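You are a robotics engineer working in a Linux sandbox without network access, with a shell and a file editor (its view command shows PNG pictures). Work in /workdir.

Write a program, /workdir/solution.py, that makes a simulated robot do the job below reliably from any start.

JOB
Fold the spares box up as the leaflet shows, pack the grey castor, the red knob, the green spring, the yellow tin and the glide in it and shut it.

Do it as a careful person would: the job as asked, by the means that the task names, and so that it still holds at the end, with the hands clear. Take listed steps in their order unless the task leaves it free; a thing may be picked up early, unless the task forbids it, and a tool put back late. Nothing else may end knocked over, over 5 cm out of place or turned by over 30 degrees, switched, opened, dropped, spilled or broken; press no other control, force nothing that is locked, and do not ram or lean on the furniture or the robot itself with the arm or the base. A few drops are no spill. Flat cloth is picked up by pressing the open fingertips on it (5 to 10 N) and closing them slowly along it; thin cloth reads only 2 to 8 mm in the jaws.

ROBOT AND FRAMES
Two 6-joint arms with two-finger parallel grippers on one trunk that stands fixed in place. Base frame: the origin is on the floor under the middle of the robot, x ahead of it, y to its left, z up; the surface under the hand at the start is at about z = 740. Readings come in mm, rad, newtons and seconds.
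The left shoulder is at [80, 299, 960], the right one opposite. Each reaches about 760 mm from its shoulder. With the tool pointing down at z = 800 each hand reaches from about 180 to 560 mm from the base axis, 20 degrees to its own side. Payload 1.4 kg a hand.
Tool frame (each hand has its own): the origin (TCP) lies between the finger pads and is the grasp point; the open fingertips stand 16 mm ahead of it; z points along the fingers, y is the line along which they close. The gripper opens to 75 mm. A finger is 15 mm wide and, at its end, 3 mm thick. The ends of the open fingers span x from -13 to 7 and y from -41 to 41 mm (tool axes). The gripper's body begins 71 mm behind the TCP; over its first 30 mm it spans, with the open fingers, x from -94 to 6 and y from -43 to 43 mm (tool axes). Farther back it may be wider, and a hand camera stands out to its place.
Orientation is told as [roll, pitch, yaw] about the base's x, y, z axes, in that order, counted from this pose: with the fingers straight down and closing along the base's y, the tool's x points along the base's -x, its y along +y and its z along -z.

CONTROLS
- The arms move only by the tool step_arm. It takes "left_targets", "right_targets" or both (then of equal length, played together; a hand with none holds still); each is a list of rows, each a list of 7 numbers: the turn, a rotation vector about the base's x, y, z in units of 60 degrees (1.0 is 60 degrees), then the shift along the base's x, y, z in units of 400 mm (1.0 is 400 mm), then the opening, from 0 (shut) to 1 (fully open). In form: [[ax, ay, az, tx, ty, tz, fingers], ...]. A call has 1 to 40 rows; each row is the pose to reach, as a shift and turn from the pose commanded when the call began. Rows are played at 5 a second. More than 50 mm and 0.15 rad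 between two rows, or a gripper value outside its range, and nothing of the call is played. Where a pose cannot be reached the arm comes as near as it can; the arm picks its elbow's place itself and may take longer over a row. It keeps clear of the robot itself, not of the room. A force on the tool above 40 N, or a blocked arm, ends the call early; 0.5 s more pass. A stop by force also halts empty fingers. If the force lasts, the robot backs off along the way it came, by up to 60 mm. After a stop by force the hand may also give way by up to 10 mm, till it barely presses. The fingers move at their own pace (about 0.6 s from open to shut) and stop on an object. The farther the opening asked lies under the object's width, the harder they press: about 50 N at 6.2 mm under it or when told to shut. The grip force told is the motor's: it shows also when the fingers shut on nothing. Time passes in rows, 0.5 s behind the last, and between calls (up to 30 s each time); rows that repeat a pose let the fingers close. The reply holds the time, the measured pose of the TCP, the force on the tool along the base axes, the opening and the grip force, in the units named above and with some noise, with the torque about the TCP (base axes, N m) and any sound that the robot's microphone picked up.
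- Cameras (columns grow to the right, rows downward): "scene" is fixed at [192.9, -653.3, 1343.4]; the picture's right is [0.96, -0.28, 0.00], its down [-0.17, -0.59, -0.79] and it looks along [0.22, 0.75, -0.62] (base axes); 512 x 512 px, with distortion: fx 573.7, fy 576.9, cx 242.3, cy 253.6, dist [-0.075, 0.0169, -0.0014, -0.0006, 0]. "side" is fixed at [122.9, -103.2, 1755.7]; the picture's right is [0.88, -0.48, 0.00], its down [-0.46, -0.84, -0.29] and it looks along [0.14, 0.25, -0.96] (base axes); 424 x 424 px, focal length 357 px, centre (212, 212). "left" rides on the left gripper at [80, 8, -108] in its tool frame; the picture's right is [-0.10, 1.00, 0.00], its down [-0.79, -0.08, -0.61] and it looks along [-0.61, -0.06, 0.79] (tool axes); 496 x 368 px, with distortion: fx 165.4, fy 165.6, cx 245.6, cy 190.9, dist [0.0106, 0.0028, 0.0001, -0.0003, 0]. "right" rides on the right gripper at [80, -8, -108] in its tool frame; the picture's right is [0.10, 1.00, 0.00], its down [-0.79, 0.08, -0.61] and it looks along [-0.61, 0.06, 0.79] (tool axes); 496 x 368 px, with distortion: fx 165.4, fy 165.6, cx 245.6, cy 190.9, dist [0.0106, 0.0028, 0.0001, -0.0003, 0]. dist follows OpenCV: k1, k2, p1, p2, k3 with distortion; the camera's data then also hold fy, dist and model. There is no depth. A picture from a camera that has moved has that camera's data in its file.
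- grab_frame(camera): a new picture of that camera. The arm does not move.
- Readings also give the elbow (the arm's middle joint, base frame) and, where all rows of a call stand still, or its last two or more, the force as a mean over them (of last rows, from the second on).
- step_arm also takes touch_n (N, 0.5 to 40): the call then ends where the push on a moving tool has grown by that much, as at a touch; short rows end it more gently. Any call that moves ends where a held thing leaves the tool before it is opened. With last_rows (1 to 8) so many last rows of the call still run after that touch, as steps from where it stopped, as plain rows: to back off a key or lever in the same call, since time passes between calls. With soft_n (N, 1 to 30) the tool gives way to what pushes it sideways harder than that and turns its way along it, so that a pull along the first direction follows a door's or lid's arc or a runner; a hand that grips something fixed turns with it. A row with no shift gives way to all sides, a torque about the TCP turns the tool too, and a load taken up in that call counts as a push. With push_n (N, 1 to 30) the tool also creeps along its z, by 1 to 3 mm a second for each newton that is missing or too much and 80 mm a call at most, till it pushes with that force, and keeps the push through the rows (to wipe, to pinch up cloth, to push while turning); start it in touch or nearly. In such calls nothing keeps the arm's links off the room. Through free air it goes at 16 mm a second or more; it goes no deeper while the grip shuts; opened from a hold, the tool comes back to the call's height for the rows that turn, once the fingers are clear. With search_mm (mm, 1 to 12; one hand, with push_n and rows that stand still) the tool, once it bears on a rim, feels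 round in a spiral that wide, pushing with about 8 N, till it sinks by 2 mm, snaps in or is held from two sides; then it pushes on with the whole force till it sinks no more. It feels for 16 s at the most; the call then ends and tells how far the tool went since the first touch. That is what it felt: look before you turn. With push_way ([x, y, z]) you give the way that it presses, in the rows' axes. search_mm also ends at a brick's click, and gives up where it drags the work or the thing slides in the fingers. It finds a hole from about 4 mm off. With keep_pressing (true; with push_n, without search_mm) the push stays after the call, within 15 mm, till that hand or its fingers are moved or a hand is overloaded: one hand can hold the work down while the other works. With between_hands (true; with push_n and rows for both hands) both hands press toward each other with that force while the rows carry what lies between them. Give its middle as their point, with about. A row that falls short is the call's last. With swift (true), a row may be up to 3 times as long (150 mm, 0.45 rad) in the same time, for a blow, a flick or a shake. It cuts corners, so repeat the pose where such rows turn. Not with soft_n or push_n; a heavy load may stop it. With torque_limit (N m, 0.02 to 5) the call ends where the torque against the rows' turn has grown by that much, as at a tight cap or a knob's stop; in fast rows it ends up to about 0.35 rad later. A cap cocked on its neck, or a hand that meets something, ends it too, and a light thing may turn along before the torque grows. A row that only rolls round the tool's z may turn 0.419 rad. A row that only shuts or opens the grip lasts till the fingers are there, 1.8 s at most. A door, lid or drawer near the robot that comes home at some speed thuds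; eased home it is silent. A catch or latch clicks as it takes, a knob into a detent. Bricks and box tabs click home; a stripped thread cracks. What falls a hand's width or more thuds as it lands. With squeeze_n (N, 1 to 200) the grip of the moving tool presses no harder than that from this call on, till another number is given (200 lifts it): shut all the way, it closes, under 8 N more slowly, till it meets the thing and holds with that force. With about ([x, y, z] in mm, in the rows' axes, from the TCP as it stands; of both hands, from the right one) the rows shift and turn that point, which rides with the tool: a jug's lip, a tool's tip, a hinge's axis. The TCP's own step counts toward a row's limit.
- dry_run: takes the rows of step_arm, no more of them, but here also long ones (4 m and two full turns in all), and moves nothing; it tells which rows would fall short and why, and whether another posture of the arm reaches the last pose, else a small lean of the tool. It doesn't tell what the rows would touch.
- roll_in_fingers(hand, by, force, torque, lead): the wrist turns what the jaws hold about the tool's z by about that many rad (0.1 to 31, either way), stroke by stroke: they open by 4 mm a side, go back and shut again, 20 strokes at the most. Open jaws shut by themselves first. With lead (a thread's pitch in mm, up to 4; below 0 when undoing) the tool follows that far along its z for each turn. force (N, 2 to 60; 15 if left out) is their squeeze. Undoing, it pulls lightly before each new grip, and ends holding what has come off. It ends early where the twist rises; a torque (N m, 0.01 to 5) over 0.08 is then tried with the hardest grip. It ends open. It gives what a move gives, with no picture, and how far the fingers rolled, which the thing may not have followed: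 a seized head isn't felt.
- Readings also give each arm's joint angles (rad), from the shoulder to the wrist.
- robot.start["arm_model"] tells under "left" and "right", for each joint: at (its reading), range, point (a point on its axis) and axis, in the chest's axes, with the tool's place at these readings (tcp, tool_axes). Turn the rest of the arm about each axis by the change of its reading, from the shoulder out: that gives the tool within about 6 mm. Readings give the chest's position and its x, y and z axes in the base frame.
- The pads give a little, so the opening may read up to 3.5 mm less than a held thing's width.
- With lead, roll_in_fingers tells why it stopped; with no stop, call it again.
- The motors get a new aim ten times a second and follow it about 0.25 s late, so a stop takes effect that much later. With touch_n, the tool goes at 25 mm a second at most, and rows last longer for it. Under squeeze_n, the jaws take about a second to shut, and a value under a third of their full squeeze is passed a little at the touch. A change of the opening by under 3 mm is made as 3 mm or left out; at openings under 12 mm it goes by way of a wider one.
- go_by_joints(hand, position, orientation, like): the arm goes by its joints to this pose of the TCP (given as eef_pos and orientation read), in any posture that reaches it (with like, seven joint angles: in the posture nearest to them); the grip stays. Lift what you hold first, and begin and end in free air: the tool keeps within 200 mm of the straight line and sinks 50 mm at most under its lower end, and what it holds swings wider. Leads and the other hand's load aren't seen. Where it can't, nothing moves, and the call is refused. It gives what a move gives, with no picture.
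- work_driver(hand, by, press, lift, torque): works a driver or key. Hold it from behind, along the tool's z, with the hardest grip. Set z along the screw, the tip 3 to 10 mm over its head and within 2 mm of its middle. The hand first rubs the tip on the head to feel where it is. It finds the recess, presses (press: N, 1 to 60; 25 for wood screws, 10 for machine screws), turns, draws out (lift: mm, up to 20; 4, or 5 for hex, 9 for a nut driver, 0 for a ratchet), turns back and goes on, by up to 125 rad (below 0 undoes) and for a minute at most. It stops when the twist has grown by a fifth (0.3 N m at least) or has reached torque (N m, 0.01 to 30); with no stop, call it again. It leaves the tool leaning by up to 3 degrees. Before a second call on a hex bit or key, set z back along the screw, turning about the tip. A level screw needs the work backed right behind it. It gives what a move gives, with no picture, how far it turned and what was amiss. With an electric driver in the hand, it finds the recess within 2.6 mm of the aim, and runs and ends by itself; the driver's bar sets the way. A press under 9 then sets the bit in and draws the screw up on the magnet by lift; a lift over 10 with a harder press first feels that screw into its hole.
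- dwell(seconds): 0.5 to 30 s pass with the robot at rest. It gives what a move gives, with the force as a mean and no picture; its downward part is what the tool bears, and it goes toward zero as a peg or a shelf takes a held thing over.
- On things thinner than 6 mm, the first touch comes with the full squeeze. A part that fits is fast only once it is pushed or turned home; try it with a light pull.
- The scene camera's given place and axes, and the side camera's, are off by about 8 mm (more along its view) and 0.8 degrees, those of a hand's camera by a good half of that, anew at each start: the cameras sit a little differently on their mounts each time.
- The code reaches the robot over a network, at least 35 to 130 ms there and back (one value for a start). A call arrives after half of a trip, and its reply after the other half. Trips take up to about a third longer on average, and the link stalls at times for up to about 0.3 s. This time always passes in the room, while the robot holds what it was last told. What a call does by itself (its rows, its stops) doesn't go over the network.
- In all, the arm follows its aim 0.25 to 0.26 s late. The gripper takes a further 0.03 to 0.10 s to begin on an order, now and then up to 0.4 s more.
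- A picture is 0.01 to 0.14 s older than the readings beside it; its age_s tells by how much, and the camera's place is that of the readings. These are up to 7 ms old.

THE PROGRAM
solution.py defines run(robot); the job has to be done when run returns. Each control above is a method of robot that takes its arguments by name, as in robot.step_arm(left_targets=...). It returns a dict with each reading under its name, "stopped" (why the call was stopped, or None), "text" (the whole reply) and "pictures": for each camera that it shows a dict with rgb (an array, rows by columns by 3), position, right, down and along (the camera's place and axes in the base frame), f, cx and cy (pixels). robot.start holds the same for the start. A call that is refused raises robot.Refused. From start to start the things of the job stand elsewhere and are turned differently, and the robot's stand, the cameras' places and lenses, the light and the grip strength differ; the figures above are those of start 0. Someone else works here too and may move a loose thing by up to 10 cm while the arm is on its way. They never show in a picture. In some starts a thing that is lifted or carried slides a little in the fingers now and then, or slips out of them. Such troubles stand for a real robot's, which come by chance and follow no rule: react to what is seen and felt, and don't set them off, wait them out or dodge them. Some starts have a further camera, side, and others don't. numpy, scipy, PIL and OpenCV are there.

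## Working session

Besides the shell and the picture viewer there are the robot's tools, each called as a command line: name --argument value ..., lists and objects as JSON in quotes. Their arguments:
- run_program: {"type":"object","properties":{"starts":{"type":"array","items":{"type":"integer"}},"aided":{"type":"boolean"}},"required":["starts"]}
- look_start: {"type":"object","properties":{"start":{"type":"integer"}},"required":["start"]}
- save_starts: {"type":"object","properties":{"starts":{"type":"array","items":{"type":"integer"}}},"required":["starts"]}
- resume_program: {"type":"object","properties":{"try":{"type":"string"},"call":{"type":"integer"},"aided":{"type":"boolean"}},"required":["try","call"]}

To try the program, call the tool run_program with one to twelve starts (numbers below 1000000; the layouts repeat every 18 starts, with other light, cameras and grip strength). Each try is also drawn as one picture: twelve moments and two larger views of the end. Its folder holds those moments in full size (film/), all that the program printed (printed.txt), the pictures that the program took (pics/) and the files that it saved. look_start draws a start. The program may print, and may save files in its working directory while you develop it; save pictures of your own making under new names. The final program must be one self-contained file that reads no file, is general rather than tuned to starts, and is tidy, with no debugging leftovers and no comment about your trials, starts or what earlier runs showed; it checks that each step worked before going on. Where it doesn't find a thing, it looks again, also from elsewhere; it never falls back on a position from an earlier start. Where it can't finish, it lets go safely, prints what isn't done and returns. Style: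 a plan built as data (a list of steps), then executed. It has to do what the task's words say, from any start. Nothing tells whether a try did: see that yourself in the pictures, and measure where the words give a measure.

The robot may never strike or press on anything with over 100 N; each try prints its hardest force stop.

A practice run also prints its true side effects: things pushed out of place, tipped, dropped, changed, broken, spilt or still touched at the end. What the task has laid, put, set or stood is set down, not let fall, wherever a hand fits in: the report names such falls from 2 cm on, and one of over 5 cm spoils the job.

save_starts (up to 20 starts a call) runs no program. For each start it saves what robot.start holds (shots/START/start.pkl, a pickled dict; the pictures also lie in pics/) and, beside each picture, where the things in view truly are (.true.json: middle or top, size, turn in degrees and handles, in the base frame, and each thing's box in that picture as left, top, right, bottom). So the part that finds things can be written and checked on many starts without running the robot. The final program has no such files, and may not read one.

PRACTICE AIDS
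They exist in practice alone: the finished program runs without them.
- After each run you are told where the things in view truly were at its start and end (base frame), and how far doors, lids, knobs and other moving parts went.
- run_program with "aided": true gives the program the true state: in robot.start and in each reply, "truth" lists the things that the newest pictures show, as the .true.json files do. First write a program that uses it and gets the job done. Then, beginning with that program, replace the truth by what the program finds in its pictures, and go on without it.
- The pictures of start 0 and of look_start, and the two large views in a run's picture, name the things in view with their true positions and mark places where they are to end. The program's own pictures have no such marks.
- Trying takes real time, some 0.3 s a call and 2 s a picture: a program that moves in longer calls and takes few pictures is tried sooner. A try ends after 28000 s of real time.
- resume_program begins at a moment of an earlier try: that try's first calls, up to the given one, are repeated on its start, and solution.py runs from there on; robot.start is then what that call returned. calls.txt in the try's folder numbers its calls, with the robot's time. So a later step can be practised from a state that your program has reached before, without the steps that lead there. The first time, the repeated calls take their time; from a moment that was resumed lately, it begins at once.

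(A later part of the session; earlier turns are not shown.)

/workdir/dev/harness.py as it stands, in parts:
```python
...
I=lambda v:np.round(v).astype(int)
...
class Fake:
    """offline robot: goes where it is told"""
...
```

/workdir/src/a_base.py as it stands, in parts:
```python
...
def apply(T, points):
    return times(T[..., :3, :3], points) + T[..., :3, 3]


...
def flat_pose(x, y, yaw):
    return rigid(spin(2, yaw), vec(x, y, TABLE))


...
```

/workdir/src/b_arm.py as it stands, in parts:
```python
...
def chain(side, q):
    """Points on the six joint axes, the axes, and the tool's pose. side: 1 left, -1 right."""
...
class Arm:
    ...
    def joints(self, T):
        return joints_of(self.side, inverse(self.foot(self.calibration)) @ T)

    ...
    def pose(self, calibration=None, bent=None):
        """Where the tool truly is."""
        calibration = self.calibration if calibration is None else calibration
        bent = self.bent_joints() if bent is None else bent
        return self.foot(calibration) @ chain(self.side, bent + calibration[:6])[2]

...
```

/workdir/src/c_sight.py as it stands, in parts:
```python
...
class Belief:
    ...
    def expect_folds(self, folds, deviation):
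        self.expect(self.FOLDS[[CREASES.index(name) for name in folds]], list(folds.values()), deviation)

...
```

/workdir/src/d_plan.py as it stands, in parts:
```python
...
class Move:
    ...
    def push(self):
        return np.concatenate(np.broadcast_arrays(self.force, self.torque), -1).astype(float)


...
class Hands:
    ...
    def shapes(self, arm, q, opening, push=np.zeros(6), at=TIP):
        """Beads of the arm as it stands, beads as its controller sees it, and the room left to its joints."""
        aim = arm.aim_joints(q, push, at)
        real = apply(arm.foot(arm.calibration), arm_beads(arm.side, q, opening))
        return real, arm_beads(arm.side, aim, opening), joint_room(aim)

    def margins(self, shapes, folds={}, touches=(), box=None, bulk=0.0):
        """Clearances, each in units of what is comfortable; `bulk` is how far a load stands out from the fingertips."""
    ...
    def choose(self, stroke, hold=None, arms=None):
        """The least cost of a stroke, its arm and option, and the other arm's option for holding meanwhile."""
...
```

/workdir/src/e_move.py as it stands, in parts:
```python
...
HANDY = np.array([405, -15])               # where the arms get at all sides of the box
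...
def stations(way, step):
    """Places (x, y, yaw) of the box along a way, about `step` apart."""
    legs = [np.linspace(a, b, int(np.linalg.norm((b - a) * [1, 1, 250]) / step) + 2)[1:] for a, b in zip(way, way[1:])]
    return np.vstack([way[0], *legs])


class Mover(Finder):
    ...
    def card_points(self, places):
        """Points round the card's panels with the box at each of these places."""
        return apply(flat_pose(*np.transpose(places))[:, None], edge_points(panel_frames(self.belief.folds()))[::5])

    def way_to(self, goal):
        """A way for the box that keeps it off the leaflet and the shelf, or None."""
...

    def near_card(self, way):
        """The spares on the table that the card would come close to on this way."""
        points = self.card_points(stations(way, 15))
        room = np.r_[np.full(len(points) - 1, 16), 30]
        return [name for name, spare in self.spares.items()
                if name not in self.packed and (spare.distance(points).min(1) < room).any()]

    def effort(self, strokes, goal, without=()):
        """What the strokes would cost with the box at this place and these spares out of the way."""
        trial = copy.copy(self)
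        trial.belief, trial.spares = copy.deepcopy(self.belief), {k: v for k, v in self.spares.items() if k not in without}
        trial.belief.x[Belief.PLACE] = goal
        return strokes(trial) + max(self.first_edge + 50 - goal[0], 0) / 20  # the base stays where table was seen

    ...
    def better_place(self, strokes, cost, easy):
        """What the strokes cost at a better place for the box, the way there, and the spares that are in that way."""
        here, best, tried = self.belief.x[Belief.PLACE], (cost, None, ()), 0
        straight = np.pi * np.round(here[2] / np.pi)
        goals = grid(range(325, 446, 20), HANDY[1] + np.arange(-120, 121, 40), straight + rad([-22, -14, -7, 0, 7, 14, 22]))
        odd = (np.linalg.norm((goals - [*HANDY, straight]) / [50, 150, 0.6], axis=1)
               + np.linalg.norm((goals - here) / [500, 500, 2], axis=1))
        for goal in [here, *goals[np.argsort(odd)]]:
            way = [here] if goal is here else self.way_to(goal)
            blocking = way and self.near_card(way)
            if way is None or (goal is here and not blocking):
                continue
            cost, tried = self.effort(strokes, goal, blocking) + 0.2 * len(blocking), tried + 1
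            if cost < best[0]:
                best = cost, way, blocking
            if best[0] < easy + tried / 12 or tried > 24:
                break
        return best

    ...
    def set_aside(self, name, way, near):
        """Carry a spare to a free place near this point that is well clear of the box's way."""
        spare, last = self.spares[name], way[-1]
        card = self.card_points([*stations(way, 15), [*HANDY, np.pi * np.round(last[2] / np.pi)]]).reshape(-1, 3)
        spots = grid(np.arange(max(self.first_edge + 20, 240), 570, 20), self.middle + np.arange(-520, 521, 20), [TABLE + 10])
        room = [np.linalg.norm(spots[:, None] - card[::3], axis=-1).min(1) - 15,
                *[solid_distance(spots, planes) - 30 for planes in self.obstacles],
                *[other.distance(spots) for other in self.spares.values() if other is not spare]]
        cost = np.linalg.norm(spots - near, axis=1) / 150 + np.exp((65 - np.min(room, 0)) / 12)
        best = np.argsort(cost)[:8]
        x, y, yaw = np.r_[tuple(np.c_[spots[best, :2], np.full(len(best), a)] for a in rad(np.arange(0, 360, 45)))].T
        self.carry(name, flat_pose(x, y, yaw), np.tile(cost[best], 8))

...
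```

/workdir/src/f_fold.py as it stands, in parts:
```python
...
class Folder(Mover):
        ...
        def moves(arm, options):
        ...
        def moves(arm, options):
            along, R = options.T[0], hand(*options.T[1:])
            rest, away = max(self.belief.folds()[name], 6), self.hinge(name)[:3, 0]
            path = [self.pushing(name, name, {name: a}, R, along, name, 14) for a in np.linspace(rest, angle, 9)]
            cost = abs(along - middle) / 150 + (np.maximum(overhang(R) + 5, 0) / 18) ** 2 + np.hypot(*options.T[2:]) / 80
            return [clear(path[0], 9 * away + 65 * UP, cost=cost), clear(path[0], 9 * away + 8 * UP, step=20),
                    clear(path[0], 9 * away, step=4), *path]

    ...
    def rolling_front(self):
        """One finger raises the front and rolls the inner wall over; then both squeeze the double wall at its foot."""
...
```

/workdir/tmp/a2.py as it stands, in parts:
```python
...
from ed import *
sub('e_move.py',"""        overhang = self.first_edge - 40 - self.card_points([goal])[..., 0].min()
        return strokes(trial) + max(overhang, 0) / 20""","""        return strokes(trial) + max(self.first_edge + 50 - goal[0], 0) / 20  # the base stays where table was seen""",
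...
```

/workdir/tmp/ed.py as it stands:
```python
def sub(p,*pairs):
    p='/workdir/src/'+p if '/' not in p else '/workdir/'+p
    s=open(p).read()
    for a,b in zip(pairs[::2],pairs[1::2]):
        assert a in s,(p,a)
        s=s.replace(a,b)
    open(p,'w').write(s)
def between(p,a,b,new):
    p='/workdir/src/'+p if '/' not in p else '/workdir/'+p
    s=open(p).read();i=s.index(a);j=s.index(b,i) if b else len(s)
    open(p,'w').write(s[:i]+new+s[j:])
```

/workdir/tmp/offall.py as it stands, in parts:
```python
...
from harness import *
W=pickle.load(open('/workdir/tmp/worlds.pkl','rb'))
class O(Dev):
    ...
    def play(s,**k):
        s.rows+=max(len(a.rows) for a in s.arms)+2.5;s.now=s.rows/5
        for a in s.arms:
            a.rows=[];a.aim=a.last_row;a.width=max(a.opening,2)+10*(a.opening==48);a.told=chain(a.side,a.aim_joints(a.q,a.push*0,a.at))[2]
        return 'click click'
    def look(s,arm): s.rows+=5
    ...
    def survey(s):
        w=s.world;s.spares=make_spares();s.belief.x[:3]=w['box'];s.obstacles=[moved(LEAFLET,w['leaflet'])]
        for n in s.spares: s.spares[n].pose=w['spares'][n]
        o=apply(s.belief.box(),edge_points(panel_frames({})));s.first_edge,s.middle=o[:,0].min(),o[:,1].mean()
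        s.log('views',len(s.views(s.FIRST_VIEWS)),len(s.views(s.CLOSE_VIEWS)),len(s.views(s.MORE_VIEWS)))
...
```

```bash
cd /workdir && grep -v -E "view|^0 B|^0 T $" tmp/o6.txt | sed 's/  */ /g;s/\[ /[/g;s/\. / /g;s/^0 //' | cut -c1-150 | grep -B14 -A2 FAILED
```

```text
room 1 405,-15,-7:1.5 0s
choose turning_ear 2.04 left [14 0 12 0.] [0 -40 45 0 28.] 0.3s
===== 8 raise the front and roll the inner wall in till its tabs click t=549 real=55
slide [405 -15 -7] [405 -15 7]
choose holding 0.0 right [0 -35 90 0 0.] [0 215 45 0 0.] 0.2s
route right None 0.4s
room 5 405,-15,-7:inf 405,-15,0:inf 405,-15,-7:inf 405,-15,7:1.3 405,-15,7:1.3 4s
choose rolling_front 1.25 right [0 1 0.] [0 15 0 0 -28.] 0.5s
choose holding 0.0 right [0 -71 90 0 0.] None 0.0s
choose holding 0.0 right [-50 -71 90 0 0.] None 0.0s
choose holding 0.03 right [50 -71 90 0 0.] None 0.0s
choose holding 0.0 right [0 -71 90 0 0.] None 0.0s
choose holding 0.0 right [-50 -71 90 0 0.] None 0.0s
choose holding 0.03 right [50 -71 90 0 0.] None 0.0s
FAILED
failed at 8 raise the front and roll the inner wall in till its tabs click
===== 9 fold the far wing up t=722 real=65
```

```bash
cd /workdir && export OMP_NUM_THREADS=1 OPENBLAS_NUM_THREADS=1 && sed -i "s/        return 'click click'/        s.clicks+=2/" tmp/offall.py && cat > tmp/e2.py <<'E'
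from offall import *
J=O(Fake());J.world=W[16];J.quiet=True;J.survey()
J.belief.expect_folds({'left side':88,'right side':88,'top':8,'inner':5,**{e:91 for e in CREASES if e.endswith('ear')}},1)
print({n:I(s.pose[:2,3]) for n,s in J.spares.items()})
for yaw in (-7,0,7):
    J.belief.x[:3]=[405,-15,rad(yaw)]
    st=J.rolling_front();arm=J.arms[1];mv=st.moves(arm,np.array([[0,1,0.]]))
    M=np.array([J.margins(J.shapes(arm,arm.joints(m.pose),m.opening,m.push(),np.array(m.at)),m.folds,m.touches)[0] for m in mv])
    print(yaw,M.min(0),M.argmin(0),len(mv),J.choose(st)[0])
E
cd tmp && python3 e2.py
```

```text
{'grey castor': array([ 377, -302]), 'red knob': array([ 651, -110]), 'green spring': array([ 583, -326]), 'yellow tin': array([384, 265]), 'glide': array([417, 354])}
-7 [ 8.3  2.9 -1.7  6.2 19.5] [30 25  2  3  0] 31 inf
0 [ 7.8  2.9 -1.7  6.2 20.7] [30 25  2  3 25] 31 inf
7 [ 7.3  2.9  1.4  6.2 20.3] [30 25  2  2 25] 31 0.2967627765561683
```

```bash
cd /workdir && cat > tmp/a3.py <<'E'
import sys; sys.path.insert(0,'/workdir/tmp')
from ed import *
sub('e_move.py','''    def near_card(self, way):
        """The spares on the table that the card would come close to on this way."""''','''    def near_card(self, way, wanted=30):
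        """The spares on the table that the card would come close to on this way, or leave less room than wanted."""''',
"room = np.r_[np.full(len(points) - 1, 16), 30]","room = np.r_[np.full(len(points) - 1, 16), wanted]",
"""        for goal in [here, *goals[np.argsort(odd)]]:
            way = [here] if goal is here else self.way_to(goal)
            blocking = way and self.near_card(way)
            if way is None or (goal is here and not blocking):
                continue
            cost, tried = self.effort(strokes, goal, blocking) + 0.2 * len(blocking), tried + 1
""","""        goals = goals[np.argsort(odd)]
        for goal, wanted in [(here, 30), *zip(goals, itertools.cycle([30] * 7 + [100])), (here, 100)]:
            way = [here] if goal is here else self.way_to(goal)
            blocking = way and self.near_card(way, wanted)
            if way is None or (goal is here and not blocking) or (tried > 24 and goal is not here):
                continue
            cost, tried = self.effort(strokes, goal, blocking) + 0.2 * len(blocking), tried + 1
""","if best[0] < easy + tried / 12 or tried > 24:","if best[0] < easy + tried / 12:",
"""        card = self.card_points([*stations(way, 15), [*HANDY, np.pi * np.round(last[2] / np.pi)]]).reshape(-1, 3)
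""","""        places = np.array([*stations(way, 15), [*HANDY, np.pi * np.round(last[2] / np.pi)]])
        before_front = apply(flat_pose(*places[-2:].T), [0, -235, 0])
        card = np.vstack([self.card_points(places).reshape(-1, 3)[::3], before_front])
""","spots[:, None] - card[::3], axis","spots[:, None] - card, axis")
sub('e_move.py',"if way is None or (goal is here and not blocking) or (tried > 24 and goal is not here):\n                continue","if way is None or (goal is here and not blocking):\n                continue",
"        goals = goals[np.argsort(odd)]\n        for goal, wanted in [(here, 30), *zip(goals, itertools.cycle([30] * 7 + [100])), (here, 100)]:\n            way = [here] if goal is here else self.way_to(goal)\n            blocking = way and self.near_card(way, wanted)\n            if way is None or (goal is here and not blocking):\n                continue\n            cost, tried = self.effort(strokes, goal, blocking) + 0.2 * len(blocking), tried + 1\n",
"""        ways = itertools.islice(filter(None, map(self.way_to, goals[np.argsort(odd)])), 24)
        for way, wanted in itertools.chain([([here], 30)], zip(ways, itertools.cycle([30] * 7 + [100])), [([here], 100)]):
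            blocking = self.near_card(way, wanted)
            if len(way) == 1 and not blocking:
                continue
            cost, tried = self.effort(strokes, way[-1], blocking) + 0.2 * len(blocking), tried + 1
""")
E
python3 tmp/a3.py; sed -n '/def better_place/,/return best/p' src/e_move.py; export OMP_NUM_THREADS=1 OPENBLAS_NUM_THREADS=1; timeout 500 python3 tmp/offall.py 9 8 > tmp/o6.txt 2>&1; grep -E "=====|TROUBLE|CRASH|FAILED|Error|slide|aside|cpu|VIEWS|####" tmp/o6.txt tmp/oA.txt -h | grep -v "=====" | cut -c1-200; pkill -f offall
```

```text
    def better_place(self, strokes, cost, easy):
        """What the strokes cost at a better place for the box, the way there, and the spares that are in that way."""
        here, best, tried = self.belief.x[Belief.PLACE], (cost, None, ()), 0
        straight = np.pi * np.round(here[2] / np.pi)
        goals = grid(range(325, 446, 20), HANDY[1] + np.arange(-120, 121, 40), straight + rad([-22, -14, -7, 0, 7, 14, 22]))
        odd = (np.linalg.norm((goals - [*HANDY, straight]) / [50, 150, 0.6], axis=1)
               + np.linalg.norm((goals - here) / [500, 500, 2], axis=1))
        ways = itertools.islice(filter(None, map(self.way_to, goals[np.argsort(odd)])), 24)
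        for way, wanted in itertools.chain([([here], 30)], zip(ways, itertools.cycle([30] * 7 + [100])), [([here], 100)]):
            blocking = self.near_card(way, wanted)
            if len(way) == 1 and not blocking:
                continue
            cost, tried = self.effort(strokes, way[-1], blocking) + 0.2 * len(blocking), tried + 1
            if cost < best[0]:
                best = cost, way, blocking
            if best[0] < easy + tried / 12:
                break
        return best
##### 9
0 aside grey castor
0 aside green spring
0 aside yellow tin
0 aside glide
0 slide [ 378 -168    4] [405 -55   7]
cpu 64
##### 14
0 aside yellow tin
0 aside glide
0 slide [ 268   21 -162] [ 405   65 -194]
0 aside red knob
0 slide [ 405   65 -194] [ 385  -15 -187]
0 slide [ 385  -15 -187] [ 405  -15 -194]
0 slide [ 405  -15 -194] [ 405  -15 -180]
cpu 110
##### 0
0 aside red knob
0 aside green spring
0 slide [341  47 -12] [405 -15  -7]
0 slide [405 -15  -7] [405 -15   7]
0 slide [405 -15   7] [405 -15   0]
cpu 109
##### 1
0 aside glide
0 slide [343 -37  25] [385 -15  14]
```

run_program --starts '[18,19,21,22,23,24,26,27,28,30,32,34]' --aided true

```text
start 18: the program ran to its end; ended at 343 s after 145 calls; force stops 0; side effects: none; picture: runs/062_start18/film.png
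truly, at the start (base frame, mm): spares box middle [341.0, 47.0, 741.0], turned -12.0 degrees; grey castor middle [250.0, -250.0, 760.0], turned -85.0 degrees; spares box inside top [341.0, 48.0, 743.0], turned -12.0 degrees; red knob middle [332.0, -204.0, 756.0], turned -166.0 degrees; green spring middle [482.0, -152.0, 753.0], turned -127.0 degrees; yellow tin middle [367.0, 466.0, 751.0], turned -59.0 degrees; glide middle [216.0, 402.0, 760.0], turned -35.0 degrees; spares box back wall middle [362.0, 148.0, 741.0], turned to -0.0 degrees (shut 90.0, open 0.0); spares box lid middle [382.0, 244.0, 741.0], turned to 0.0 degrees (shut 90.0, open 0.0); spares box left back ear middle [242.0, 172.0, 741.0], turned to 0.0 degrees (shut 90.0, open 0.0); spares box left lid wing middle [273.0, 270.0, 741.0], turned to 0.0 degrees (shut 90.0, open 0.0); spares box right lid wing middle [493.0, 224.0, 741.0], turned to 0.0 degrees (shut 90.0, open 0.0); spares box right back ear middle [483.0, 122.0, 741.0], turned to 0.0 degrees (shut 90.0, open 0.0); spares box lid flap middle [402.0, 335.0, 741.0], turned to 0.0 degrees (shut 90.0, open 0.0); spares box left side middle [221.0, 72.0, 741.0], turned to 0.0 degrees (shut 90.0, open 0.0); spares box wall top middle [314.0, -84.0, 741.0], turned to -0.0 degrees (shut 90.0, open 0.0)
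truly, at the end (base frame, mm): spares box middle [344.0, 26.0, 741.0], turned -12.0 degrees; grey castor middle [250.0, -250.0, 760.0], turned -85.0 degrees; spares box inside top [344.0, 28.0, 743.0], turned -12.0 degrees; red knob middle [332.0, -204.0, 756.0], turned -166.0 degrees; green spring middle [482.0, -152.0, 753.0], turned -127.0 degrees; yellow tin middle [367.0, 466.0, 751.0], turned -59.0 degrees; glide middle [216.0, 402.0, 760.0], turned -35.0 degrees; grey castor wheels middle [227.0, -252.0, 760.0], turned to -0.0 degrees (shut 0.0, open 360.0); spares box lid flap middle [407.0, 314.0, 742.0], turned to 0.0 degrees (shut 90.0, open 0.0); spares box left lid wing middle [278.0, 250.0, 742.0], turned to 0.0 degrees (shut 90.0, open 0.0); spares box lid middle [387.0, 223.0, 742.0], turned to -0.0 degrees (shut 90.0, open 0.0); spares box left back ear middle [246.0, 153.0, 742.0], turned to 0.2 degrees (shut 90.0, open 0.0); spares box inner wall middle [309.0, -132.0, 742.0], turned to -0.0 degrees (shut 90.0, open 0.0); spares box back wall middle [366.0, 127.0, 742.0], turned to 0.0 degrees (shut 90.0, open 0.0); spares box right lid wing middle [497.0, 202.0, 742.0], turned to 0.0 degrees (shut 90.0, open 0.0); spares box wall top middle [315.0, -104.0, 742.0], turned to -0.0 degrees (shut 90.0, open 0.0)
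truly, parts that move: spares box back wall turns from 90 (shut) to 0 (open) degrees: -0 at the start, -0 to 0.1 on the way, 0 at the end; spares box lid turns from 90 (shut) to 0 (open) degrees: 0 at the start, 0 to 0 on the way, -0 at the end; spares box left back ear turns from 90 (shut) to 0 (open) degrees: 0 at the start, 0 to 0.2 on the way, 0.2 at the end; spares box left lid wing turns from 90 (shut) to 0 (open) degrees: 0 at the start, 0 to 0 on the way, 0 at the end; spares box right lid wing turns from 90 (shut) to 0 (open) degrees: 0 at the start, 0 to 0 on the way, 0 at the end; spares box right back ear turns from 90 (shut) to 0 (open) degrees: 0 at the start, -8.2 to 0 on the way, -0.9 at the end; spares box lid flap turns from 90 (shut) to 0 (open) degrees: 0 at the start, 0 to 0 on the way, 0 at the end; spares box left side turns from 90 (shut) to 0 (open) degrees: 0 at the start, 0 to 0.2 on the way, 0.2 at the end
failed at 1 fold the far side wall up

start 19: the program ran to its end; ended at 2355 s after 955 calls; force stops 2, the hardest at 40 N; side effects: none; picture: runs/062_start19/film.png
truly, at the start (base frame, mm): spares box middle [343.0, -37.0, 741.0], turned 25.0 degrees; grey castor middle [250.0, -300.0, 760.0], turned -85.0 degrees; spares box inside top [343.0, -35.0, 743.0], turned 25.0 degrees; red knob middle [333.0, -369.0, 756.0], turned -13.0 degrees; green spring middle [431.0, -293.0, 753.0], turned -141.0 degrees; yellow tin middle [501.0, 383.0, 751.0], turned 53.0 degrees; glide middle [441.0, 288.0, 760.0], turned -144.0 degrees; spares box left front ear middle [274.0, -181.0, 741.0], turned to -0.0 degrees (shut 90.0, open 0.0); spares box left side middle [231.0, -88.0, 741.0], turned to 0.0 degrees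 (shut 90.0, open 0.0); spares box front wall middle [386.0, -130.0, 741.0], turned to -0.0 degrees (shut 90.0, open 0.0); spares box wall top middle [399.0, -158.0, 741.0], turned to -0.0 degrees (shut 90.0, open 0.0); grey castor wheels middle [227.0, -302.0, 760.0], turned to -0.0 degrees (shut 0.0, open 360.0); spares box inner wall middle [411.0, -184.0, 741.0], turned to -0.0 degrees (shut 90.0, open 0.0); spares box lid flap middle [221.0, 231.0, 741.0], turned to 0.0 degrees (shut 90.0, open 0.0); spares box left back ear middle [189.0, 5.0, 741.0], turned to 0.0 degrees (shut 90.0, open 0.0); spares box right lid wing middle [360.0, 196.0, 741.0], turned to 0.0 degrees (shut 90.0, open 0.0)
truly, at the end (base frame, mm): spares box middle [407.0, -17.0, 742.0], turned 7.0 degrees; grey castor middle [250.0, -300.0, 760.0], turned -85.0 degrees; spares box inside top [407.0, -15.0, 743.0], turned 7.0 degrees; red knob middle [333.0, -369.0, 756.0], turned -13.0 degrees; green spring middle [428.0, -424.0, 753.0], turned -89.0 degrees; yellow tin middle [501.0, 383.0, 751.0], turned 53.0 degrees; glide middle [371.0, 410.0, 760.0], turned -19.0 degrees; grey castor wheels middle [227.0, -302.0, 760.0], turned to -0.0 degrees (shut 0.0, open 360.0); spares box lid flap middle [373.0, 266.0, 760.0], turned to 57.7 degrees (shut 90.0, open 0.0); spares box left lid wing middle [294.0, 176.0, 761.0], turned to 99.6 degrees (shut 90.0, open 0.0); spares box lid middle [383.0, 183.0, 741.0], turned to 0.1 degrees (shut 90.0, open 0.0); spares box right lid wing middle [473.0, 197.0, 762.0], turned to 91.6 degrees (shut 90.0, open 0.0); spares box wall top middle [416.0, -90.0, 794.0], turned to 91.3 degrees (shut 90.0, open 0.0); spares box left back ear middle [310.0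, 73.0, 768.0], turned to 21.3 degrees (shut 90.0, open 0.0); spares box front wall middle [416.0, -93.0, 768.0], turned to 89.5 degrees (shut 90.0, open 0.0); spares box inner wall middle [415.0, -86.0, 768.0], turned to 87.9 degrees (shut 90.0, open 0.0)
truly, parts that move: spares box left front ear turns from 90 (shut) to 0 (open) degrees: -0 at the start, -41.8 to 89.8 on the way, 89.6 at the end; spares box left side turns from 90 (shut) to 0 (open) degrees: 0 at the start, 0 to 151.7 on the way, 89.8 at the end; spares box front wall turns from 90 (shut) to 0 (open) degrees: -0 at the start, -1 to 90.3 on the way, 89.5 at the end; spares box wall top turns from 90 (shut) to 0 (open) degrees: -0 at the start, -0 to 97.6 on the way, 91.3 at the end; grey castor wheels turns from 0 (shut) to 360 (open) degrees: -0 at the start, -0 to -0 on the way, -0 at the end; spares box inner wall turns from 90 (shut) to 0 (open) degrees: -0 at the start, -0.1 to 109.6 on the way, 87.9 at the end; spares box lid flap turns from 90 (shut) to 0 (open) degrees: 0 at the start, 0 to 115.5 on the way, 57.7 at the end; spares box left back ear turns from 90 (shut) to 0 (open) degrees: 0 at the start, -47.7 to 55.5 on the way, 21.3 at the end
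failed at 4 turn the far front ear in
failed at 6 turn the near front ear in
failed at 7 turn the near back ear in
failed at 12 raise the back wall
time up at 13

start 21: the program ran to its end; ended at 2529 s after 1120 calls; force stops 2, the hardest at 40 N; side effects: none; picture: runs/062_start21/film.png
truly, at the start (base frame, mm): spares box middle [379.0, -30.0, 741.0], turned -9.0 degrees; grey castor middle [250.0, -300.0, 760.0], turned -85.0 degrees; spares box inside top [379.0, -29.0, 743.0], turned -9.0 degrees; red knob middle [244.0, -422.0, 756.0], turned 60.0 degrees; green spring middle [480.0, -285.0, 753.0], turned -114.0 degrees; yellow tin middle [268.0, 298.0, 751.0], turned 123.0 degrees; glide middle [410.0, 393.0, 760.0], turned 107.0 degrees; spares box left back ear middle [273.0, 90.0, 741.0], turned to 0.0 degrees (shut 90.0, open 0.0); spares box left side middle [257.0, -11.0, 741.0], turned to 0.0 degrees (shut 90.0, open 0.0); spares box inner wall middle [353.0, -191.0, 741.0], turned to -0.0 degrees (shut 90.0, open 0.0); spares box wall top middle [358.0, -162.0, 741.0], turned to -0.0 degrees (shut 90.0, open 0.0); spares box back wall middle [395.0, 72.0, 741.0], turned to -0.0 degrees (shut 90.0, open 0.0); spares box left lid wing middle [300.0, 189.0, 741.0], turned to 0.0 degrees (shut 90.0, open 0.0); spares box front wall middle [362.0, -132.0, 741.0], turned to -0.0 degrees (shut 90.0, open 0.0); grey castor wheels middle [227.0, -302.0, 760.0], turned to -0.0 degrees (shut 0.0, open 360.0); spares box left front ear middle [241.0, -113.0, 741.0], turned to -0.0 degrees (shut 90.0, open 0.0)
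truly, at the end (base frame, mm): spares box middle [397.0, -14.0, 741.0], turned 6.0 degrees; grey castor middle [322.0, -4.0, 765.0], turned -177.0 degrees; spares box inside top [397.0, -13.0, 743.0], turned 6.0 degrees; red knob middle [437.0, -31.0, 759.0], turned 23.0 degrees; green spring middle [429.0, 21.0, 756.0], turned -85.0 degrees; yellow tin middle [347.0, -66.0, 754.0], turned -62.0 degrees; glide middle [331.0, 34.0, 769.0], turned -73.0 degrees; spares box lid flap middle [376.0, 196.0, 901.0], turned to 53.8 degrees (shut 90.0, open 0.0); spares box left lid wing middle [291.0, 130.0, 844.0], turned to 91.4 degrees (shut 90.0, open 0.0); spares box lid middle [381.0, 151.0, 827.0], turned to 7.5 degrees (shut 90.0, open 0.0); spares box right lid wing middle [492.0, 162.0, 832.0], turned to 10.9 degrees (shut 90.0, open 0.0); spares box wall top middle [408.0, -130.0, 780.0], turned to 48.5 degrees (shut 90.0, open 0.0); spares box inner wall middle [406.0, -108.0, 797.0], turned to 58.8 degrees (shut 90.0, open 0.0); spares box left front ear middle [334.0, -95.0, 771.0], turned to 88.2 degrees (shut 90.0, open 0.0); spares box front wall middle [406.0, -111.0, 759.0], turned to 41.1 degrees (shut 90.0, open 0.0); spares box back wall middle [387.0, 82.0, 758.0], turned to 39.4 degrees (shut 90.0, open 0.0)
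truly, parts that move: spares box left back ear turns from 90 (shut) to 0 (open) degrees: 0 at the start, -76.1 to 162.3 on the way, 86.5 at the end; spares box left side turns from 90 (shut) to 0 (open) degrees: 0 at the start, 0 to 160.6 on the way, 84.2 at the end; spares box inner wall turns from 90 (shut) to 0 (open) degrees: -0 at the start, -0.1 to 109.8 on the way, 58.8 at the end; spares box wall top turns from 90 (shut) to 0 (open) degrees: -0 at the start, -0 to 97.6 on the way, 48.5 at the end; spares box back wall turns from 90 (shut) to 0 (open) degrees: -0 at the start, -0.6 to 90.5 on the way, 39.4 at the end; spares box left lid wing turns from 90 (shut) to 0 (open) degrees: 0 at the start, 0 to 172 on the way, 91.4 at the end; spares box front wall turns from 90 (shut) to 0 (open) degrees: -0 at the start, -0.1 to 90.3 on the way, 41.1 at the end; grey castor wheels turns from 0 (shut) to 360 (open) degrees: -0 at the start, -0 to 8.7 on the way, 6.5 at the end
failed at 8 raise the front and roll the inner wall in till its tabs click
failed at 9 fold the far wing up
time up at 17

start 22: the program ran to its end; ended at 2656 s after 1123 calls; force stops 2, the hardest at 40 N; side effects: none; picture: runs/062_start22/film.png
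truly, at the start (base frame, mm): spares box middle [380.0, -38.0, 741.0], turned 2.0 degrees; grey castor middle [300.0, -300.0, 760.0], turned -85.0 degrees; spares box inside top [380.0, -37.0, 743.0], turned 2.0 degrees; red knob middle [263.0, -222.0, 756.0], turned -17.0 degrees; green spring middle [606.0, -134.0, 753.0], turned 162.0 degrees; yellow tin middle [490.0, 369.0, 751.0], turned 37.0 degrees; glide middle [667.0, 225.0, 760.0], turned 63.0 degrees; spares box wall top middle [386.0, -171.0, 741.0], turned to -0.0 degrees (shut 90.0, open 0.0); spares box inner wall middle [387.0, -201.0, 741.0], turned to -0.0 degrees (shut 90.0, open 0.0); spares box left lid wing middle [260.0, 162.0, 741.0], turned to 0.0 degrees (shut 90.0, open 0.0); spares box front wall middle [384.0, -142.0, 741.0], turned to -0.0 degrees (shut 90.0, open 0.0); spares box lid middle [373.0, 163.0, 741.0], turned to 0.0 degrees (shut 90.0, open 0.0); spares box left back ear middle [254.0, 59.0, 741.0], turned to 0.0 degrees (shut 90.0, open 0.0); spares box left front ear middle [262.0, -146.0, 741.0], turned to -0.0 degrees (shut 90.0, open 0.0); spares box back wall middle [376.0, 65.0, 741.0], turned to -0.0 degrees (shut 90.0, open 0.0); grey castor wheels middle [277.0, -302.0, 760.0], turned to -0.0 degrees (shut 0.0, open 360.0)
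truly, at the end (base frame, mm): spares box middle [391.0, -13.0, 741.0], turned 0.0 degrees; grey castor middle [346.0, 26.0, 763.0], turned 32.0 degrees; spares box inside top [391.0, -11.0, 743.0], turned 0.0 degrees; red knob middle [389.0, -42.0, 759.0], turned -103.0 degrees; green spring middle [444.0, -42.0, 756.0], turned 70.0 degrees; yellow tin middle [426.0, 21.0, 754.0], turned -24.0 degrees; glide middle [332.0, -35.0, 763.0], turned -52.0 degrees; spares box lid flap middle [393.0, 201.0, 899.0], turned to 55.3 degrees (shut 90.0, open 0.0); spares box left lid wing middle [301.0, 143.0, 843.0], turned to 92.0 degrees (shut 90.0, open 0.0); spares box lid middle [392.0, 155.0, 826.0], turned to 6.7 degrees (shut 90.0, open 0.0); spares box inner wall middle [390.0, -120.0, 810.0], turned to 21.1 degrees (shut 90.0, open 0.0); spares box wall top middle [390.0, -128.0, 782.0], turned to 43.4 degrees (shut 90.0, open 0.0); spares box right lid wing middle [504.0, 154.0, 831.0], turned to 11.5 degrees (shut 90.0, open 0.0); spares box left front ear middle [322.0, -87.0, 770.0], turned to 87.9 degrees (shut 90.0, open 0.0); spares box front wall middle [390.0, -109.0, 760.0], turned to 43.5 degrees (shut 90.0, open 0.0); spares box back wall middle [392.0, 84.0, 758.0], turned to 39.1 degrees (shut 90.0, open 0.0)
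truly, parts that move: spares box wall top turns from 90 (shut) to 0 (open) degrees: -0 at the start, -0 to 95.2 on the way, 43.4 at the end; spares box inner wall turns from 90 (shut) to 0 (open) degrees: -0 at the start, -0 to 51.2 on the way, 21.1 at the end; spares box left lid wing turns from 90 (shut) to 0 (open) degrees: 0 at the start, 0 to 172 on the way, 92 at the end; spares box front wall turns from 90 (shut) to 0 (open) degrees: -0 at the start, -0.1 to 90.5 on the way, 43.5 at the end; spares box lid turns from 90 (shut) to 0 (open) degrees: 0 at the start, -0.7 to 21.3 on the way, 6.7 at the end; spares box left back ear turns from 90 (shut) to 0 (open) degrees: 0 at the start, -76 to 161.7 on the way, 88 at the end; spares box left front ear turns from 90 (shut) to 0 (open) degrees: -0 at the start, -76 to 163.2 on the way, 87.9 at the end; spares box back wall turns from 90 (shut) to 0 (open) degrees: -0 at the start, -0.9 to 55.6 on the way, 39.1 at the end
failed at 8 raise the front and roll the inner wall in till its tabs click
failed at 9 fold the far wing up
time up at 17

start 23: the program ran to its end; ended at 816 s after 330 calls; force stops 0; side effects: none; picture: runs/062_start23/film.png
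truly, at the start (base frame, mm): spares box middle [323.0, -19.0, 741.0], turned -24.0 degrees; grey castor middle [250.0, -300.0, 760.0], turned -85.0 degrees; spares box inside top [324.0, -18.0, 743.0], turned -24.0 degrees; red knob middle [461.0, -288.0, 756.0], turned 29.0 degrees; green spring middle [491.0, -110.0, 753.0], turned 142.0 degrees; yellow tin middle [203.0, 360.0, 751.0], turned -122.0 degrees; glide middle [280.0, 314.0, 760.0], turned 41.0 degrees; spares box right front ear middle [393.0, -163.0, 741.0], turned to -0.0 degrees (shut 90.0, open 0.0); spares box lid middle [406.0, 164.0, 741.0], turned to 0.0 degrees (shut 90.0, open 0.0); spares box left lid wing middle [305.0, 213.0, 741.0], turned to 0.0 degrees (shut 90.0, open 0.0); spares box wall top middle [268.0, -141.0, 741.0], turned to -0.0 degrees (shut 90.0, open 0.0); spares box front wall middle [281.0, -113.0, 741.0], turned to -0.0 degrees (shut 90.0, open 0.0); spares box back wall middle [366.0, 75.0, 741.0], turned to -0.0 degrees (shut 90.0, open 0.0); spares box inner wall middle [256.0, -167.0, 741.0], turned to -0.0 degrees (shut 90.0, open 0.0); spares box left back ear middle [253.0, 125.0, 741.0], turned to 0.0 degrees (shut 90.0, open 0.0); spares box lid flap middle [444.0, 249.0, 741.0], turned to 0.0 degrees (shut 90.0, open 0.0)
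truly, at the end (base frame, mm): spares box middle [323.0, -20.0, 741.0], turned -24.0 degrees; grey castor middle [250.0, -300.0, 760.0], turned -85.0 degrees; spares box inside top [324.0, -18.0, 743.0], turned -24.0 degrees; red knob middle [461.0, -288.0, 756.0], turned 29.0 degrees; green spring middle [549.0, -262.0, 753.0], turned 0.0 degrees; yellow tin middle [203.0, 360.0, 751.0], turned -122.0 degrees; glide middle [285.0, 318.0, 760.0], turned 41.0 degrees; grey castor wheels middle [227.0, -302.0, 760.0], turned to -0.0 degrees (shut 0.0, open 360.0); spares box left lid wing middle [305.0, 213.0, 742.0], turned to -0.0 degrees (shut 90.0, open 0.0); spares box lid flap middle [444.0, 249.0, 742.0], turned to 0.0 degrees (shut 90.0, open 0.0); spares box inner wall middle [256.0, -168.0, 742.0], turned to -0.0 degrees (shut 90.0, open 0.0); spares box right front ear middle [388.0, -156.0, 767.0], turned to -34.4 degrees (shut 90.0, open 0.0); spares box wall top middle [268.0, -141.0, 742.0], turned to -0.0 degrees (shut 90.0, open 0.0); spares box lid middle [406.0, 164.0, 742.0], turned to -0.1 degrees (shut 90.0, open 0.0); spares box left back ear middle [253.0, 124.0, 742.0], turned to 0.1 degrees (shut 90.0, open 0.0); spares box front wall middle [281.0, -114.0, 742.0], turned to 0.0 degrees (shut 90.0, open 0.0)
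truly, parts that move: spares box right front ear turns from 90 (shut) to 0 (open) degrees: -0 at the start, -69.1 to -0 on the way, -34.4 at the end; spares box lid turns from 90 (shut) to 0 (open) degrees: 0 at the start, -0.1 to 0 on the way, -0.1 at the end; spares box left lid wing turns from 90 (shut) to 0 (open) degrees: 0 at the start, 0 to 0 on the way, -0 at the end; spares box wall top turns from 90 (shut) to 0 (open) degrees: -0 at the start, -0 to -0 on the way, -0 at the end; spares box front wall turns from 90 (shut) to 0 (open) degrees: -0 at the start, -0 to -0 on the way, 0 at the end; spares box back wall turns from 90 (shut) to 0 (open) degrees: -0 at the start, -0 to 0.2 on the way, 0.1 at the end; spares box inner wall turns from 90 (shut) to 0 (open) degrees: -0 at the start, -0 to -0 on the way, -0 at the end; spares box left back ear turns from 90 (shut) to 0 (open) degrees: 0 at the start, 0 to 0.1 on the way, 0.1 at the end
failed at 2 fold the near side wall up

start 24: the program ran to its end; ended at 2558 s after 1165 calls; force stops 2, the hardest at 41 N; side effects: none; picture: runs/062_start24/film.png
truly, at the start (base frame, mm): spares box middle [499.0, -163.0, 741.0], turned -2.0 degrees; grey castor middle [400.0, -400.0, 760.0], turned -85.0 degrees; spares box inside top [499.0, -161.0, 743.0], turned -2.0 degrees; red knob middle [696.0, -206.0, 756.0], turned 164.0 degrees; green spring middle [550.0, -446.0, 753.0], turned -159.0 degrees; yellow tin middle [391.0, 208.0, 751.0], turned -20.0 degrees; glide middle [525.0, 245.0, 760.0], turned -133.0 degrees; spares box left front ear middle [373.0, -261.0, 741.0], turned to -0.0 degrees (shut 90.0, open 0.0); spares box left side middle [376.0, -159.0, 741.0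], turned to 0.0 degrees (shut 90.0, open 0.0); spares box left lid wing middle [393.0, 45.0, 741.0], turned to 0.0 degrees (shut 90.0, open 0.0); spares box left back ear middle [379.0, -56.0, 741.0], turned to 0.0 degrees (shut 90.0, open 0.0); spares box front wall middle [496.0, -266.0, 741.0], turned to -0.0 degrees (shut 90.0, open 0.0); grey castor wheels middle [377.0, -402.0, 760.0], turned to -0.0 degrees (shut 0.0, open 360.0); spares box wall top middle [495.0, -296.0, 741.0], turned to -0.0 degrees (shut 90.0, open 0.0); spares box inner wall middle [494.0, -325.0, 741.0], turned to -0.0 degrees (shut 90.0, open 0.0); spares box back wall middle [502.0, -59.0, 741.0], turned to -0.0 degrees (shut 90.0, open 0.0)
truly, at the end (base frame, mm): spares box middle [406.0, -17.0, 741.0], turned 1.0 degrees; grey castor middle [362.0, 22.0, 763.0], turned 53.0 degrees; spares box inside top [406.0, -16.0, 743.0], turned 1.0 degrees; red knob middle [420.0, -31.0, 759.0], turned 105.0 degrees; green spring middle [464.0, -2.0, 756.0], turned -89.0 degrees; glide middle [371.0, -50.0, 763.0], turned -125.0 degrees; spares box lid flap middle [402.0, 252.0, 821.0], turned to 57.4 degrees (shut 90.0, open 0.0); spares box left lid wing middle [313.0, 174.0, 799.0], turned to 95.2 degrees (shut 90.0, open 0.0); spares box lid middle [403.0, 178.0, 779.0], turned to -1.0 degrees (shut 90.0, open 0.0); spares box wall top middle [407.0, -127.0, 786.0], turned to 43.9 degrees (shut 90.0, open 0.0); spares box right lid wing middle [492.0, 177.0, 799.0], turned to 99.4 degrees (shut 90.0, open 0.0); spares box inner wall middle [407.0, -103.0, 800.0], turned to 61.8 degrees (shut 90.0, open 0.0); spares box left front ear middle [337.0, -93.0, 771.0], turned to 86.1 degrees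 (shut 90.0, open 0.0); spares box front wall middle [407.0, -111.0, 762.0], turned to 50.5 degrees (shut 90.0, open 0.0); spares box back wall middle [404.0, 85.0, 750.0], turned to 18.1 degrees (shut 90.0, open 0.0); spares box left back ear middle [335.0, 56.0, 771.0], turned to 87.2 degrees (shut 90.0, open 0.0)
truly, parts that move: spares box left front ear turns from 90 (shut) to 0 (open) degrees: -0 at the start, -60.8 to 159.9 on the way, 86.1 at the end; spares box left side turns from 90 (shut) to 0 (open) degrees: 0 at the start, 0 to 156.6 on the way, 84.3 at the end; spares box left lid wing turns from 90 (shut) to 0 (open) degrees: 0 at the start, 0 to 172 on the way, 95.2 at the end; spares box left back ear turns from 90 (shut) to 0 (open) degrees: 0 at the start, -60.8 to 163.1 on the way, 87.2 at the end; spares box front wall turns from 90 (shut) to 0 (open) degrees: -0 at the start, -0.1 to 91.3 on the way, 50.5 at the end; grey castor wheels turns from 0 (shut) to 360 (open) degrees: -0 at the start, -0.6 to -0 on the way, -0.1 at the end; spares box wall top turns from 90 (shut) to 0 (open) degrees: -0 at the start, -0 to 92.9 on the way, 43.9 at the end; spares box inner wall turns from 90 (shut) to 0 (open) degrees: -0 at the start, -0 to 109.7 on the way, 61.8 at the end
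failed at 5 turn the far back ear in
failed at 8 raise the front and roll the inner wall in till its tabs click
failed at 12 raise the back wall
failed at 16 pack the yellow tin
time up at 17

start 26: the program ran to its end; ended at 337 s after 153 calls; force stops 0; side effects: none; picture: runs/062_start26/film.png
truly, at the start (base frame, mm): spares box middle [444.0, -48.0, 741.0], turned -14.0 degrees; grey castor middle [350.0, -300.0, 760.0], turned -85.0 degrees; spares box inside top [444.0, -46.0, 743.0], turned -14.0 degrees; red knob middle [467.0, -312.0, 756.0], turned 97.0 degrees; green spring middle [652.0, -277.0, 753.0], turned 110.0 degrees; yellow tin middle [555.0, 421.0, 751.0], turned -125.0 degrees; glide middle [413.0, 340.0, 760.0], turned 15.0 degrees; spares box left back ear middle [350.0, 82.0, 741.0], turned to 0.0 degrees (shut 90.0, open 0.0); spares box left lid wing middle [386.0, 178.0, 741.0], turned to 0.0 degrees (shut 90.0, open 0.0); spares box left side middle [325.0, -17.0, 741.0], turned to 0.0 degrees (shut 90.0, open 0.0); grey castor wheels middle [327.0, -302.0, 760.0], turned to -0.0 degrees (shut 0.0, open 360.0); spares box back wall middle [469.0, 52.0, 741.0], turned to 0.0 degrees (shut 90.0, open 0.0); spares box lid middle [494.0, 147.0, 741.0], turned to -0.0 degrees (shut 90.0, open 0.0); spares box lid flap middle [517.0, 238.0, 741.0], turned to 0.0 degrees (shut 90.0, open 0.0); spares box left front ear middle [299.0, -117.0, 741.0], turned to 0.0 degrees (shut 90.0, open 0.0); spares box right lid wing middle [603.0, 123.0, 741.0], turned to -0.0 degrees (shut 90.0, open 0.0)
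truly, at the end (base frame, mm): spares box middle [426.0, 0.0, 741.0], turned -16.0 degrees; grey castor middle [350.0, -300.0, 760.0], turned -85.0 degrees; spares box inside top [427.0, 2.0, 743.0], turned -16.0 degrees; red knob middle [467.0, -312.0, 756.0], turned 97.0 degrees; green spring middle [652.0, -277.0, 753.0], turned 110.0 degrees; yellow tin middle [555.0, 421.0, 751.0], turned -125.0 degrees; glide middle [413.0, 340.0, 760.0], turned 15.0 degrees; grey castor wheels middle [327.0, -302.0, 760.0], turned to -0.0 degrees (shut 0.0, open 360.0); spares box left lid wing middle [376.0, 228.0, 742.0], turned to 0.0 degrees (shut 90.0, open 0.0); spares box lid flap middle [509.0, 283.0, 742.0], turned to 0.0 degrees (shut 90.0, open 0.0); spares box left back ear middle [337.0, 133.0, 742.0], turned to 0.2 degrees (shut 90.0, open 0.0); spares box lid middle [483.0, 194.0, 741.0], turned to -0.0 degrees (shut 90.0, open 0.0); spares box inner wall middle [381.0, -156.0, 742.0], turned to -0.0 degrees (shut 90.0, open 0.0); spares box wall top middle [389.0, -127.0, 742.0], turned to -0.0 degrees (shut 90.0, open 0.0); spares box left front ear middle [279.0, -64.0, 742.0], turned to 0.2 degrees (shut 90.0, open 0.0); spares box front wall middle [397.0, -99.0, 742.0], turned to 0.0 degrees (shut 90.0, open 0.0)
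truly, parts that move: spares box left back ear turns from 90 (shut) to 0 (open) degrees: 0 at the start, 0 to 0.2 on the way, 0.2 at the end; spares box left lid wing turns from 90 (shut) to 0 (open) degrees: 0 at the start, 0 to 0 on the way, 0 at the end; spares box left side turns from 90 (shut) to 0 (open) degrees: 0 at the start, 0 to 0.3 on the way, 0.3 at the end; grey castor wheels turns from 0 (shut) to 360 (open) degrees: -0 at the start, -0 to -0 on the way, -0 at the end; spares box back wall turns from 90 (shut) to 0 (open) degrees: 0 at the start, 0 to 0.1 on the way, 0 at the end; spares box lid turns from 90 (shut) to 0 (open) degrees: -0 at the start, -0.1 to -0 on the way, -0 at the end; spares box lid flap turns from 90 (shut) to 0 (open) degrees: 0 at the start, 0 to 0 on the way, 0 at the end; spares box left front ear turns from 90 (shut) to 0 (open) degrees: 0 at the start, 0 to 0.2 on the way, 0.2 at the end
failed at 1 fold the far side wall up

start 27: the program ran to its end; ended at 374 s after 177 calls; force stops 0; side effects: none; picture: runs/062_start27/film.png
truly, at the start (base frame, mm): spares box middle [378.0, -168.0, 741.0], turned 4.0 degrees; grey castor middle [300.0, -400.0, 760.0], turned -85.0 degrees; spares box inside top [378.0, -166.0, 743.0], turned 4.0 degrees; red knob middle [467.0, -464.0, 756.0], turned 51.0 degrees; green spring middle [485.0, -385.0, 753.0], turned 165.0 degrees; yellow tin middle [252.0, 238.0, 751.0], turned -111.0 degrees; glide middle [535.0, 230.0, 760.0], turned 148.0 degrees; spares box left lid wing middle [252.0, 28.0, 741.0], turned to 0.0 degrees (shut 90.0, open 0.0); spares box lid middle [364.0, 33.0, 741.0], turned to 0.0 degrees (shut 90.0, open 0.0); spares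 box left back ear middle [248.0, -74.0, 741.0], turned to 0.0 degrees (shut 90.0, open 0.0); spares box lid flap middle [357.0, 126.0, 741.0], turned to 0.0 degrees (shut 90.0, open 0.0); spares box back wall middle [371.0, -65.0, 741.0], turned to -0.0 degrees (shut 90.0, open 0.0); grey castor wheels middle [277.0, -402.0, 760.0], turned to -0.0 degrees (shut 0.0, open 360.0); spares box right lid wing middle [475.0, 44.0, 741.0], turned to 0.0 degrees (shut 90.0, open 0.0); spares box left side middle [255.0, -176.0, 741.0], turned to 0.0 degrees (shut 90.0, open 0.0); spares box right back ear middle [493.0, -57.0, 741.0], turned to 0.0 degrees (shut 90.0, open 0.0)
truly, at the end (base frame, mm): spares box middle [375.0, -167.0, 742.0], turned 4.0 degrees; grey castor middle [300.0, -400.0, 760.0], turned -85.0 degrees; spares box inside top [375.0, -166.0, 743.0], turned 4.0 degrees; red knob middle [467.0, -464.0, 756.0], turned 51.0 degrees; green spring middle [485.0, -385.0, 753.0], turned 165.0 degrees; yellow tin middle [252.0, 238.0, 751.0], turned -111.0 degrees; glide middle [535.0, 230.0, 760.0], turned 148.0 degrees; grey castor wheels middle [277.0, -402.0, 760.0], turned to -0.0 degrees (shut 0.0, open 360.0); spares box inner wall middle [385.0, -329.0, 742.0], turned to -0.0 degrees (shut 90.0, open 0.0); spares box left front ear middle [258.0, -277.0, 742.0], turned to 0.0 degrees (shut 90.0, open 0.0); spares box wall top middle [383.0, -300.0, 742.0], turned to -0.0 degrees (shut 90.0, open 0.0); spares box front wall middle [381.0, -270.0, 742.0], turned to 0.0 degrees (shut 90.0, open 0.0); spares box right front ear middle [482.0, -263.0, 768.0], turned to -1.3 degrees (shut 90.0, open 0.0); spares box left side middle [252.0, -175.0, 742.0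], turned to 0.1 degrees (shut 90.0, open 0.0); spares box lid flap middle [356.0, 127.0, 742.0], turned to 0.0 degrees (shut 90.0, open 0.0); spares box right side middle [475.0, -161.0, 768.0], turned to 81.7 degrees (shut 90.0, open 0.0)
truly, parts that move: spares box left lid wing turns from 90 (shut) to 0 (open) degrees: 0 at the start, 0 to 0 on the way, 0 at the end; spares box lid turns from 90 (shut) to 0 (open) degrees: 0 at the start, -0.1 to 0 on the way, -0.1 at the end; spares box left back ear turns from 90 (shut) to 0 (open) degrees: 0 at the start, 0 to 0.1 on the way, 0.1 at the end; spares box lid flap turns from 90 (shut) to 0 (open) degrees: 0 at the start, 0 to 0 on the way, 0 at the end; spares box back wall turns from 90 (shut) to 0 (open) degrees: -0 at the start, -0 to 0.2 on the way, 0.1 at the end; grey castor wheels turns from 0 (shut) to 360 (open) degrees: -0 at the start, -0 to -0 on the way, -0 at the end; spares box right lid wing turns from 90 (shut) to 0 (open) degrees: 0 at the start, 0 to 0 on the way, 0 at the end; spares box left side turns from 90 (shut) to 0 (open) degrees: 0 at the start, 0 to 0.1 on the way, 0.1 at the end
failed at 1 fold the far side wall up

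start 28: the program ran to its end; ended at 626 s after 299 calls; force stops 1, the hardest at 42 N; side effects: none; picture: runs/062_start28/film.png
truly, at the start (base frame, mm): spares box middle [323.0, -126.0, 741.0], turned -28.0 degrees; grey castor middle [250.0, -400.0, 760.0], turned -85.0 degrees; spares box inside top [324.0, -125.0, 743.0], turned -28.0 degrees; red knob middle [483.0, -357.0, 756.0], turned 10.0 degrees; green spring middle [420.0, -428.0, 753.0], turned -57.0 degrees; yellow tin middle [321.0, 231.0, 751.0], turned -59.0 degrees; glide middle [473.0, 258.0, 760.0], turned -170.0 degrees; spares box left back ear middle [262.0, 22.0, 741.0], turned to 0.0 degrees (shut 90.0, open 0.0); spares box left lid wing middle [319.0, 107.0, 741.0], turned to 0.0 degrees (shut 90.0, open 0.0); spares box left side middle [214.0, -69.0, 741.0], turned to 0.0 degrees (shut 90.0, open 0.0); spares box back wall middle [371.0, -35.0, 741.0], turned to -0.0 degrees (shut 90.0, open 0.0); spares box lid middle [417.0, 52.0, 741.0], turned to 0.0 degrees (shut 90.0, open 0.0); grey castor wheels middle [227.0, -402.0, 760.0], turned to -0.0 degrees (shut 0.0, open 360.0); spares box lid flap middle [460.0, 135.0, 741.0], turned to 0.0 degrees (shut 90.0, open 0.0); spares box left front ear middle [167.0, -160.0, 741.0], turned to -0.0 degrees (shut 90.0, open 0.0); spares box right back ear middle [480.0, -93.0, 741.0], turned to 0.0 degrees (shut 90.0, open 0.0)
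truly, at the end (base frame, mm): spares box middle [407.0, -69.0, 741.0], turned 10.0 degrees; grey castor middle [250.0, -400.0, 760.0], turned -85.0 degrees; spares box inside top [406.0, -67.0, 743.0], turned 10.0 degrees; red knob middle [483.0, -357.0, 756.0], turned 10.0 degrees; green spring middle [420.0, -428.0, 753.0], turned -57.0 degrees; yellow tin middle [291.0, 405.0, 751.0], turned 111.0 degrees; glide middle [535.0, 389.0, 760.0], turned -159.0 degrees; grey castor wheels middle [227.0, -402.0, 760.0], turned to -0.0 degrees (shut 0.0, open 360.0); spares box left front ear middle [315.0, -188.0, 764.0], turned to -0.9 degrees (shut 90.0, open 0.0); spares box lid flap middle [358.0, 222.0, 742.0], turned to 0.3 degrees (shut 90.0, open 0.0); spares box inner wall middle [434.0, -229.0, 742.0], turned to 1.3 degrees (shut 90.0, open 0.0); spares box wall top middle [429.0, -200.0, 742.0], turned to -0.5 degrees (shut 90.0, open 0.0); spares box front wall middle [424.0, -171.0, 742.0], turned to 0.4 degrees (shut 90.0, open 0.0); spares box lid middle [373.0, 129.0, 742.0], turned to -0.0 degrees (shut 90.0, open 0.0); spares box left lid wing middle [262.0, 114.0, 742.0], turned to 0.5 degrees (shut 90.0, open 0.0); spares box left side middle [298.0, -87.0, 765.0], turned to 59.9 degrees (shut 90.0, open 0.0)
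truly, parts that move: spares box left back ear turns from 90 (shut) to 0 (open) degrees: 0 at the start, -8.2 to 0.1 on the way, -0.9 at the end; spares box left lid wing turns from 90 (shut) to 0 (open) degrees: 0 at the start, 0 to 0.6 on the way, 0.5 at the end; spares box left side turns from 90 (shut) to 0 (open) degrees: 0 at the start, 0 to 138.7 on the way, 59.9 at the end; spares box back wall turns from 90 (shut) to 0 (open) degrees: -0 at the start, -0.2 to 0.1 on the way, 0 at the end; spares box lid turns from 90 (shut) to 0 (open) degrees: 0 at the start, -0.1 to 0.1 on the way, -0 at the end; grey castor wheels turns from 0 (shut) to 360 (open) degrees: -0 at the start, -0 to -0 on the way, -0 at the end; spares box lid flap turns from 90 (shut) to 0 (open) degrees: 0 at the start, 0 to 0.3 on the way, 0.3 at the end; spares box left front ear turns from 90 (shut) to 0 (open) degrees: -0 at the start, -8.2 to 0.2 on the way, -0.9 at the end
failed at 2 fold the near side wall up

start 30: the program ran to its end; ended at 2599 s after 1150 calls; force stops 4, the hardest at 51 N; side effects: none; picture: runs/062_start30/film.png
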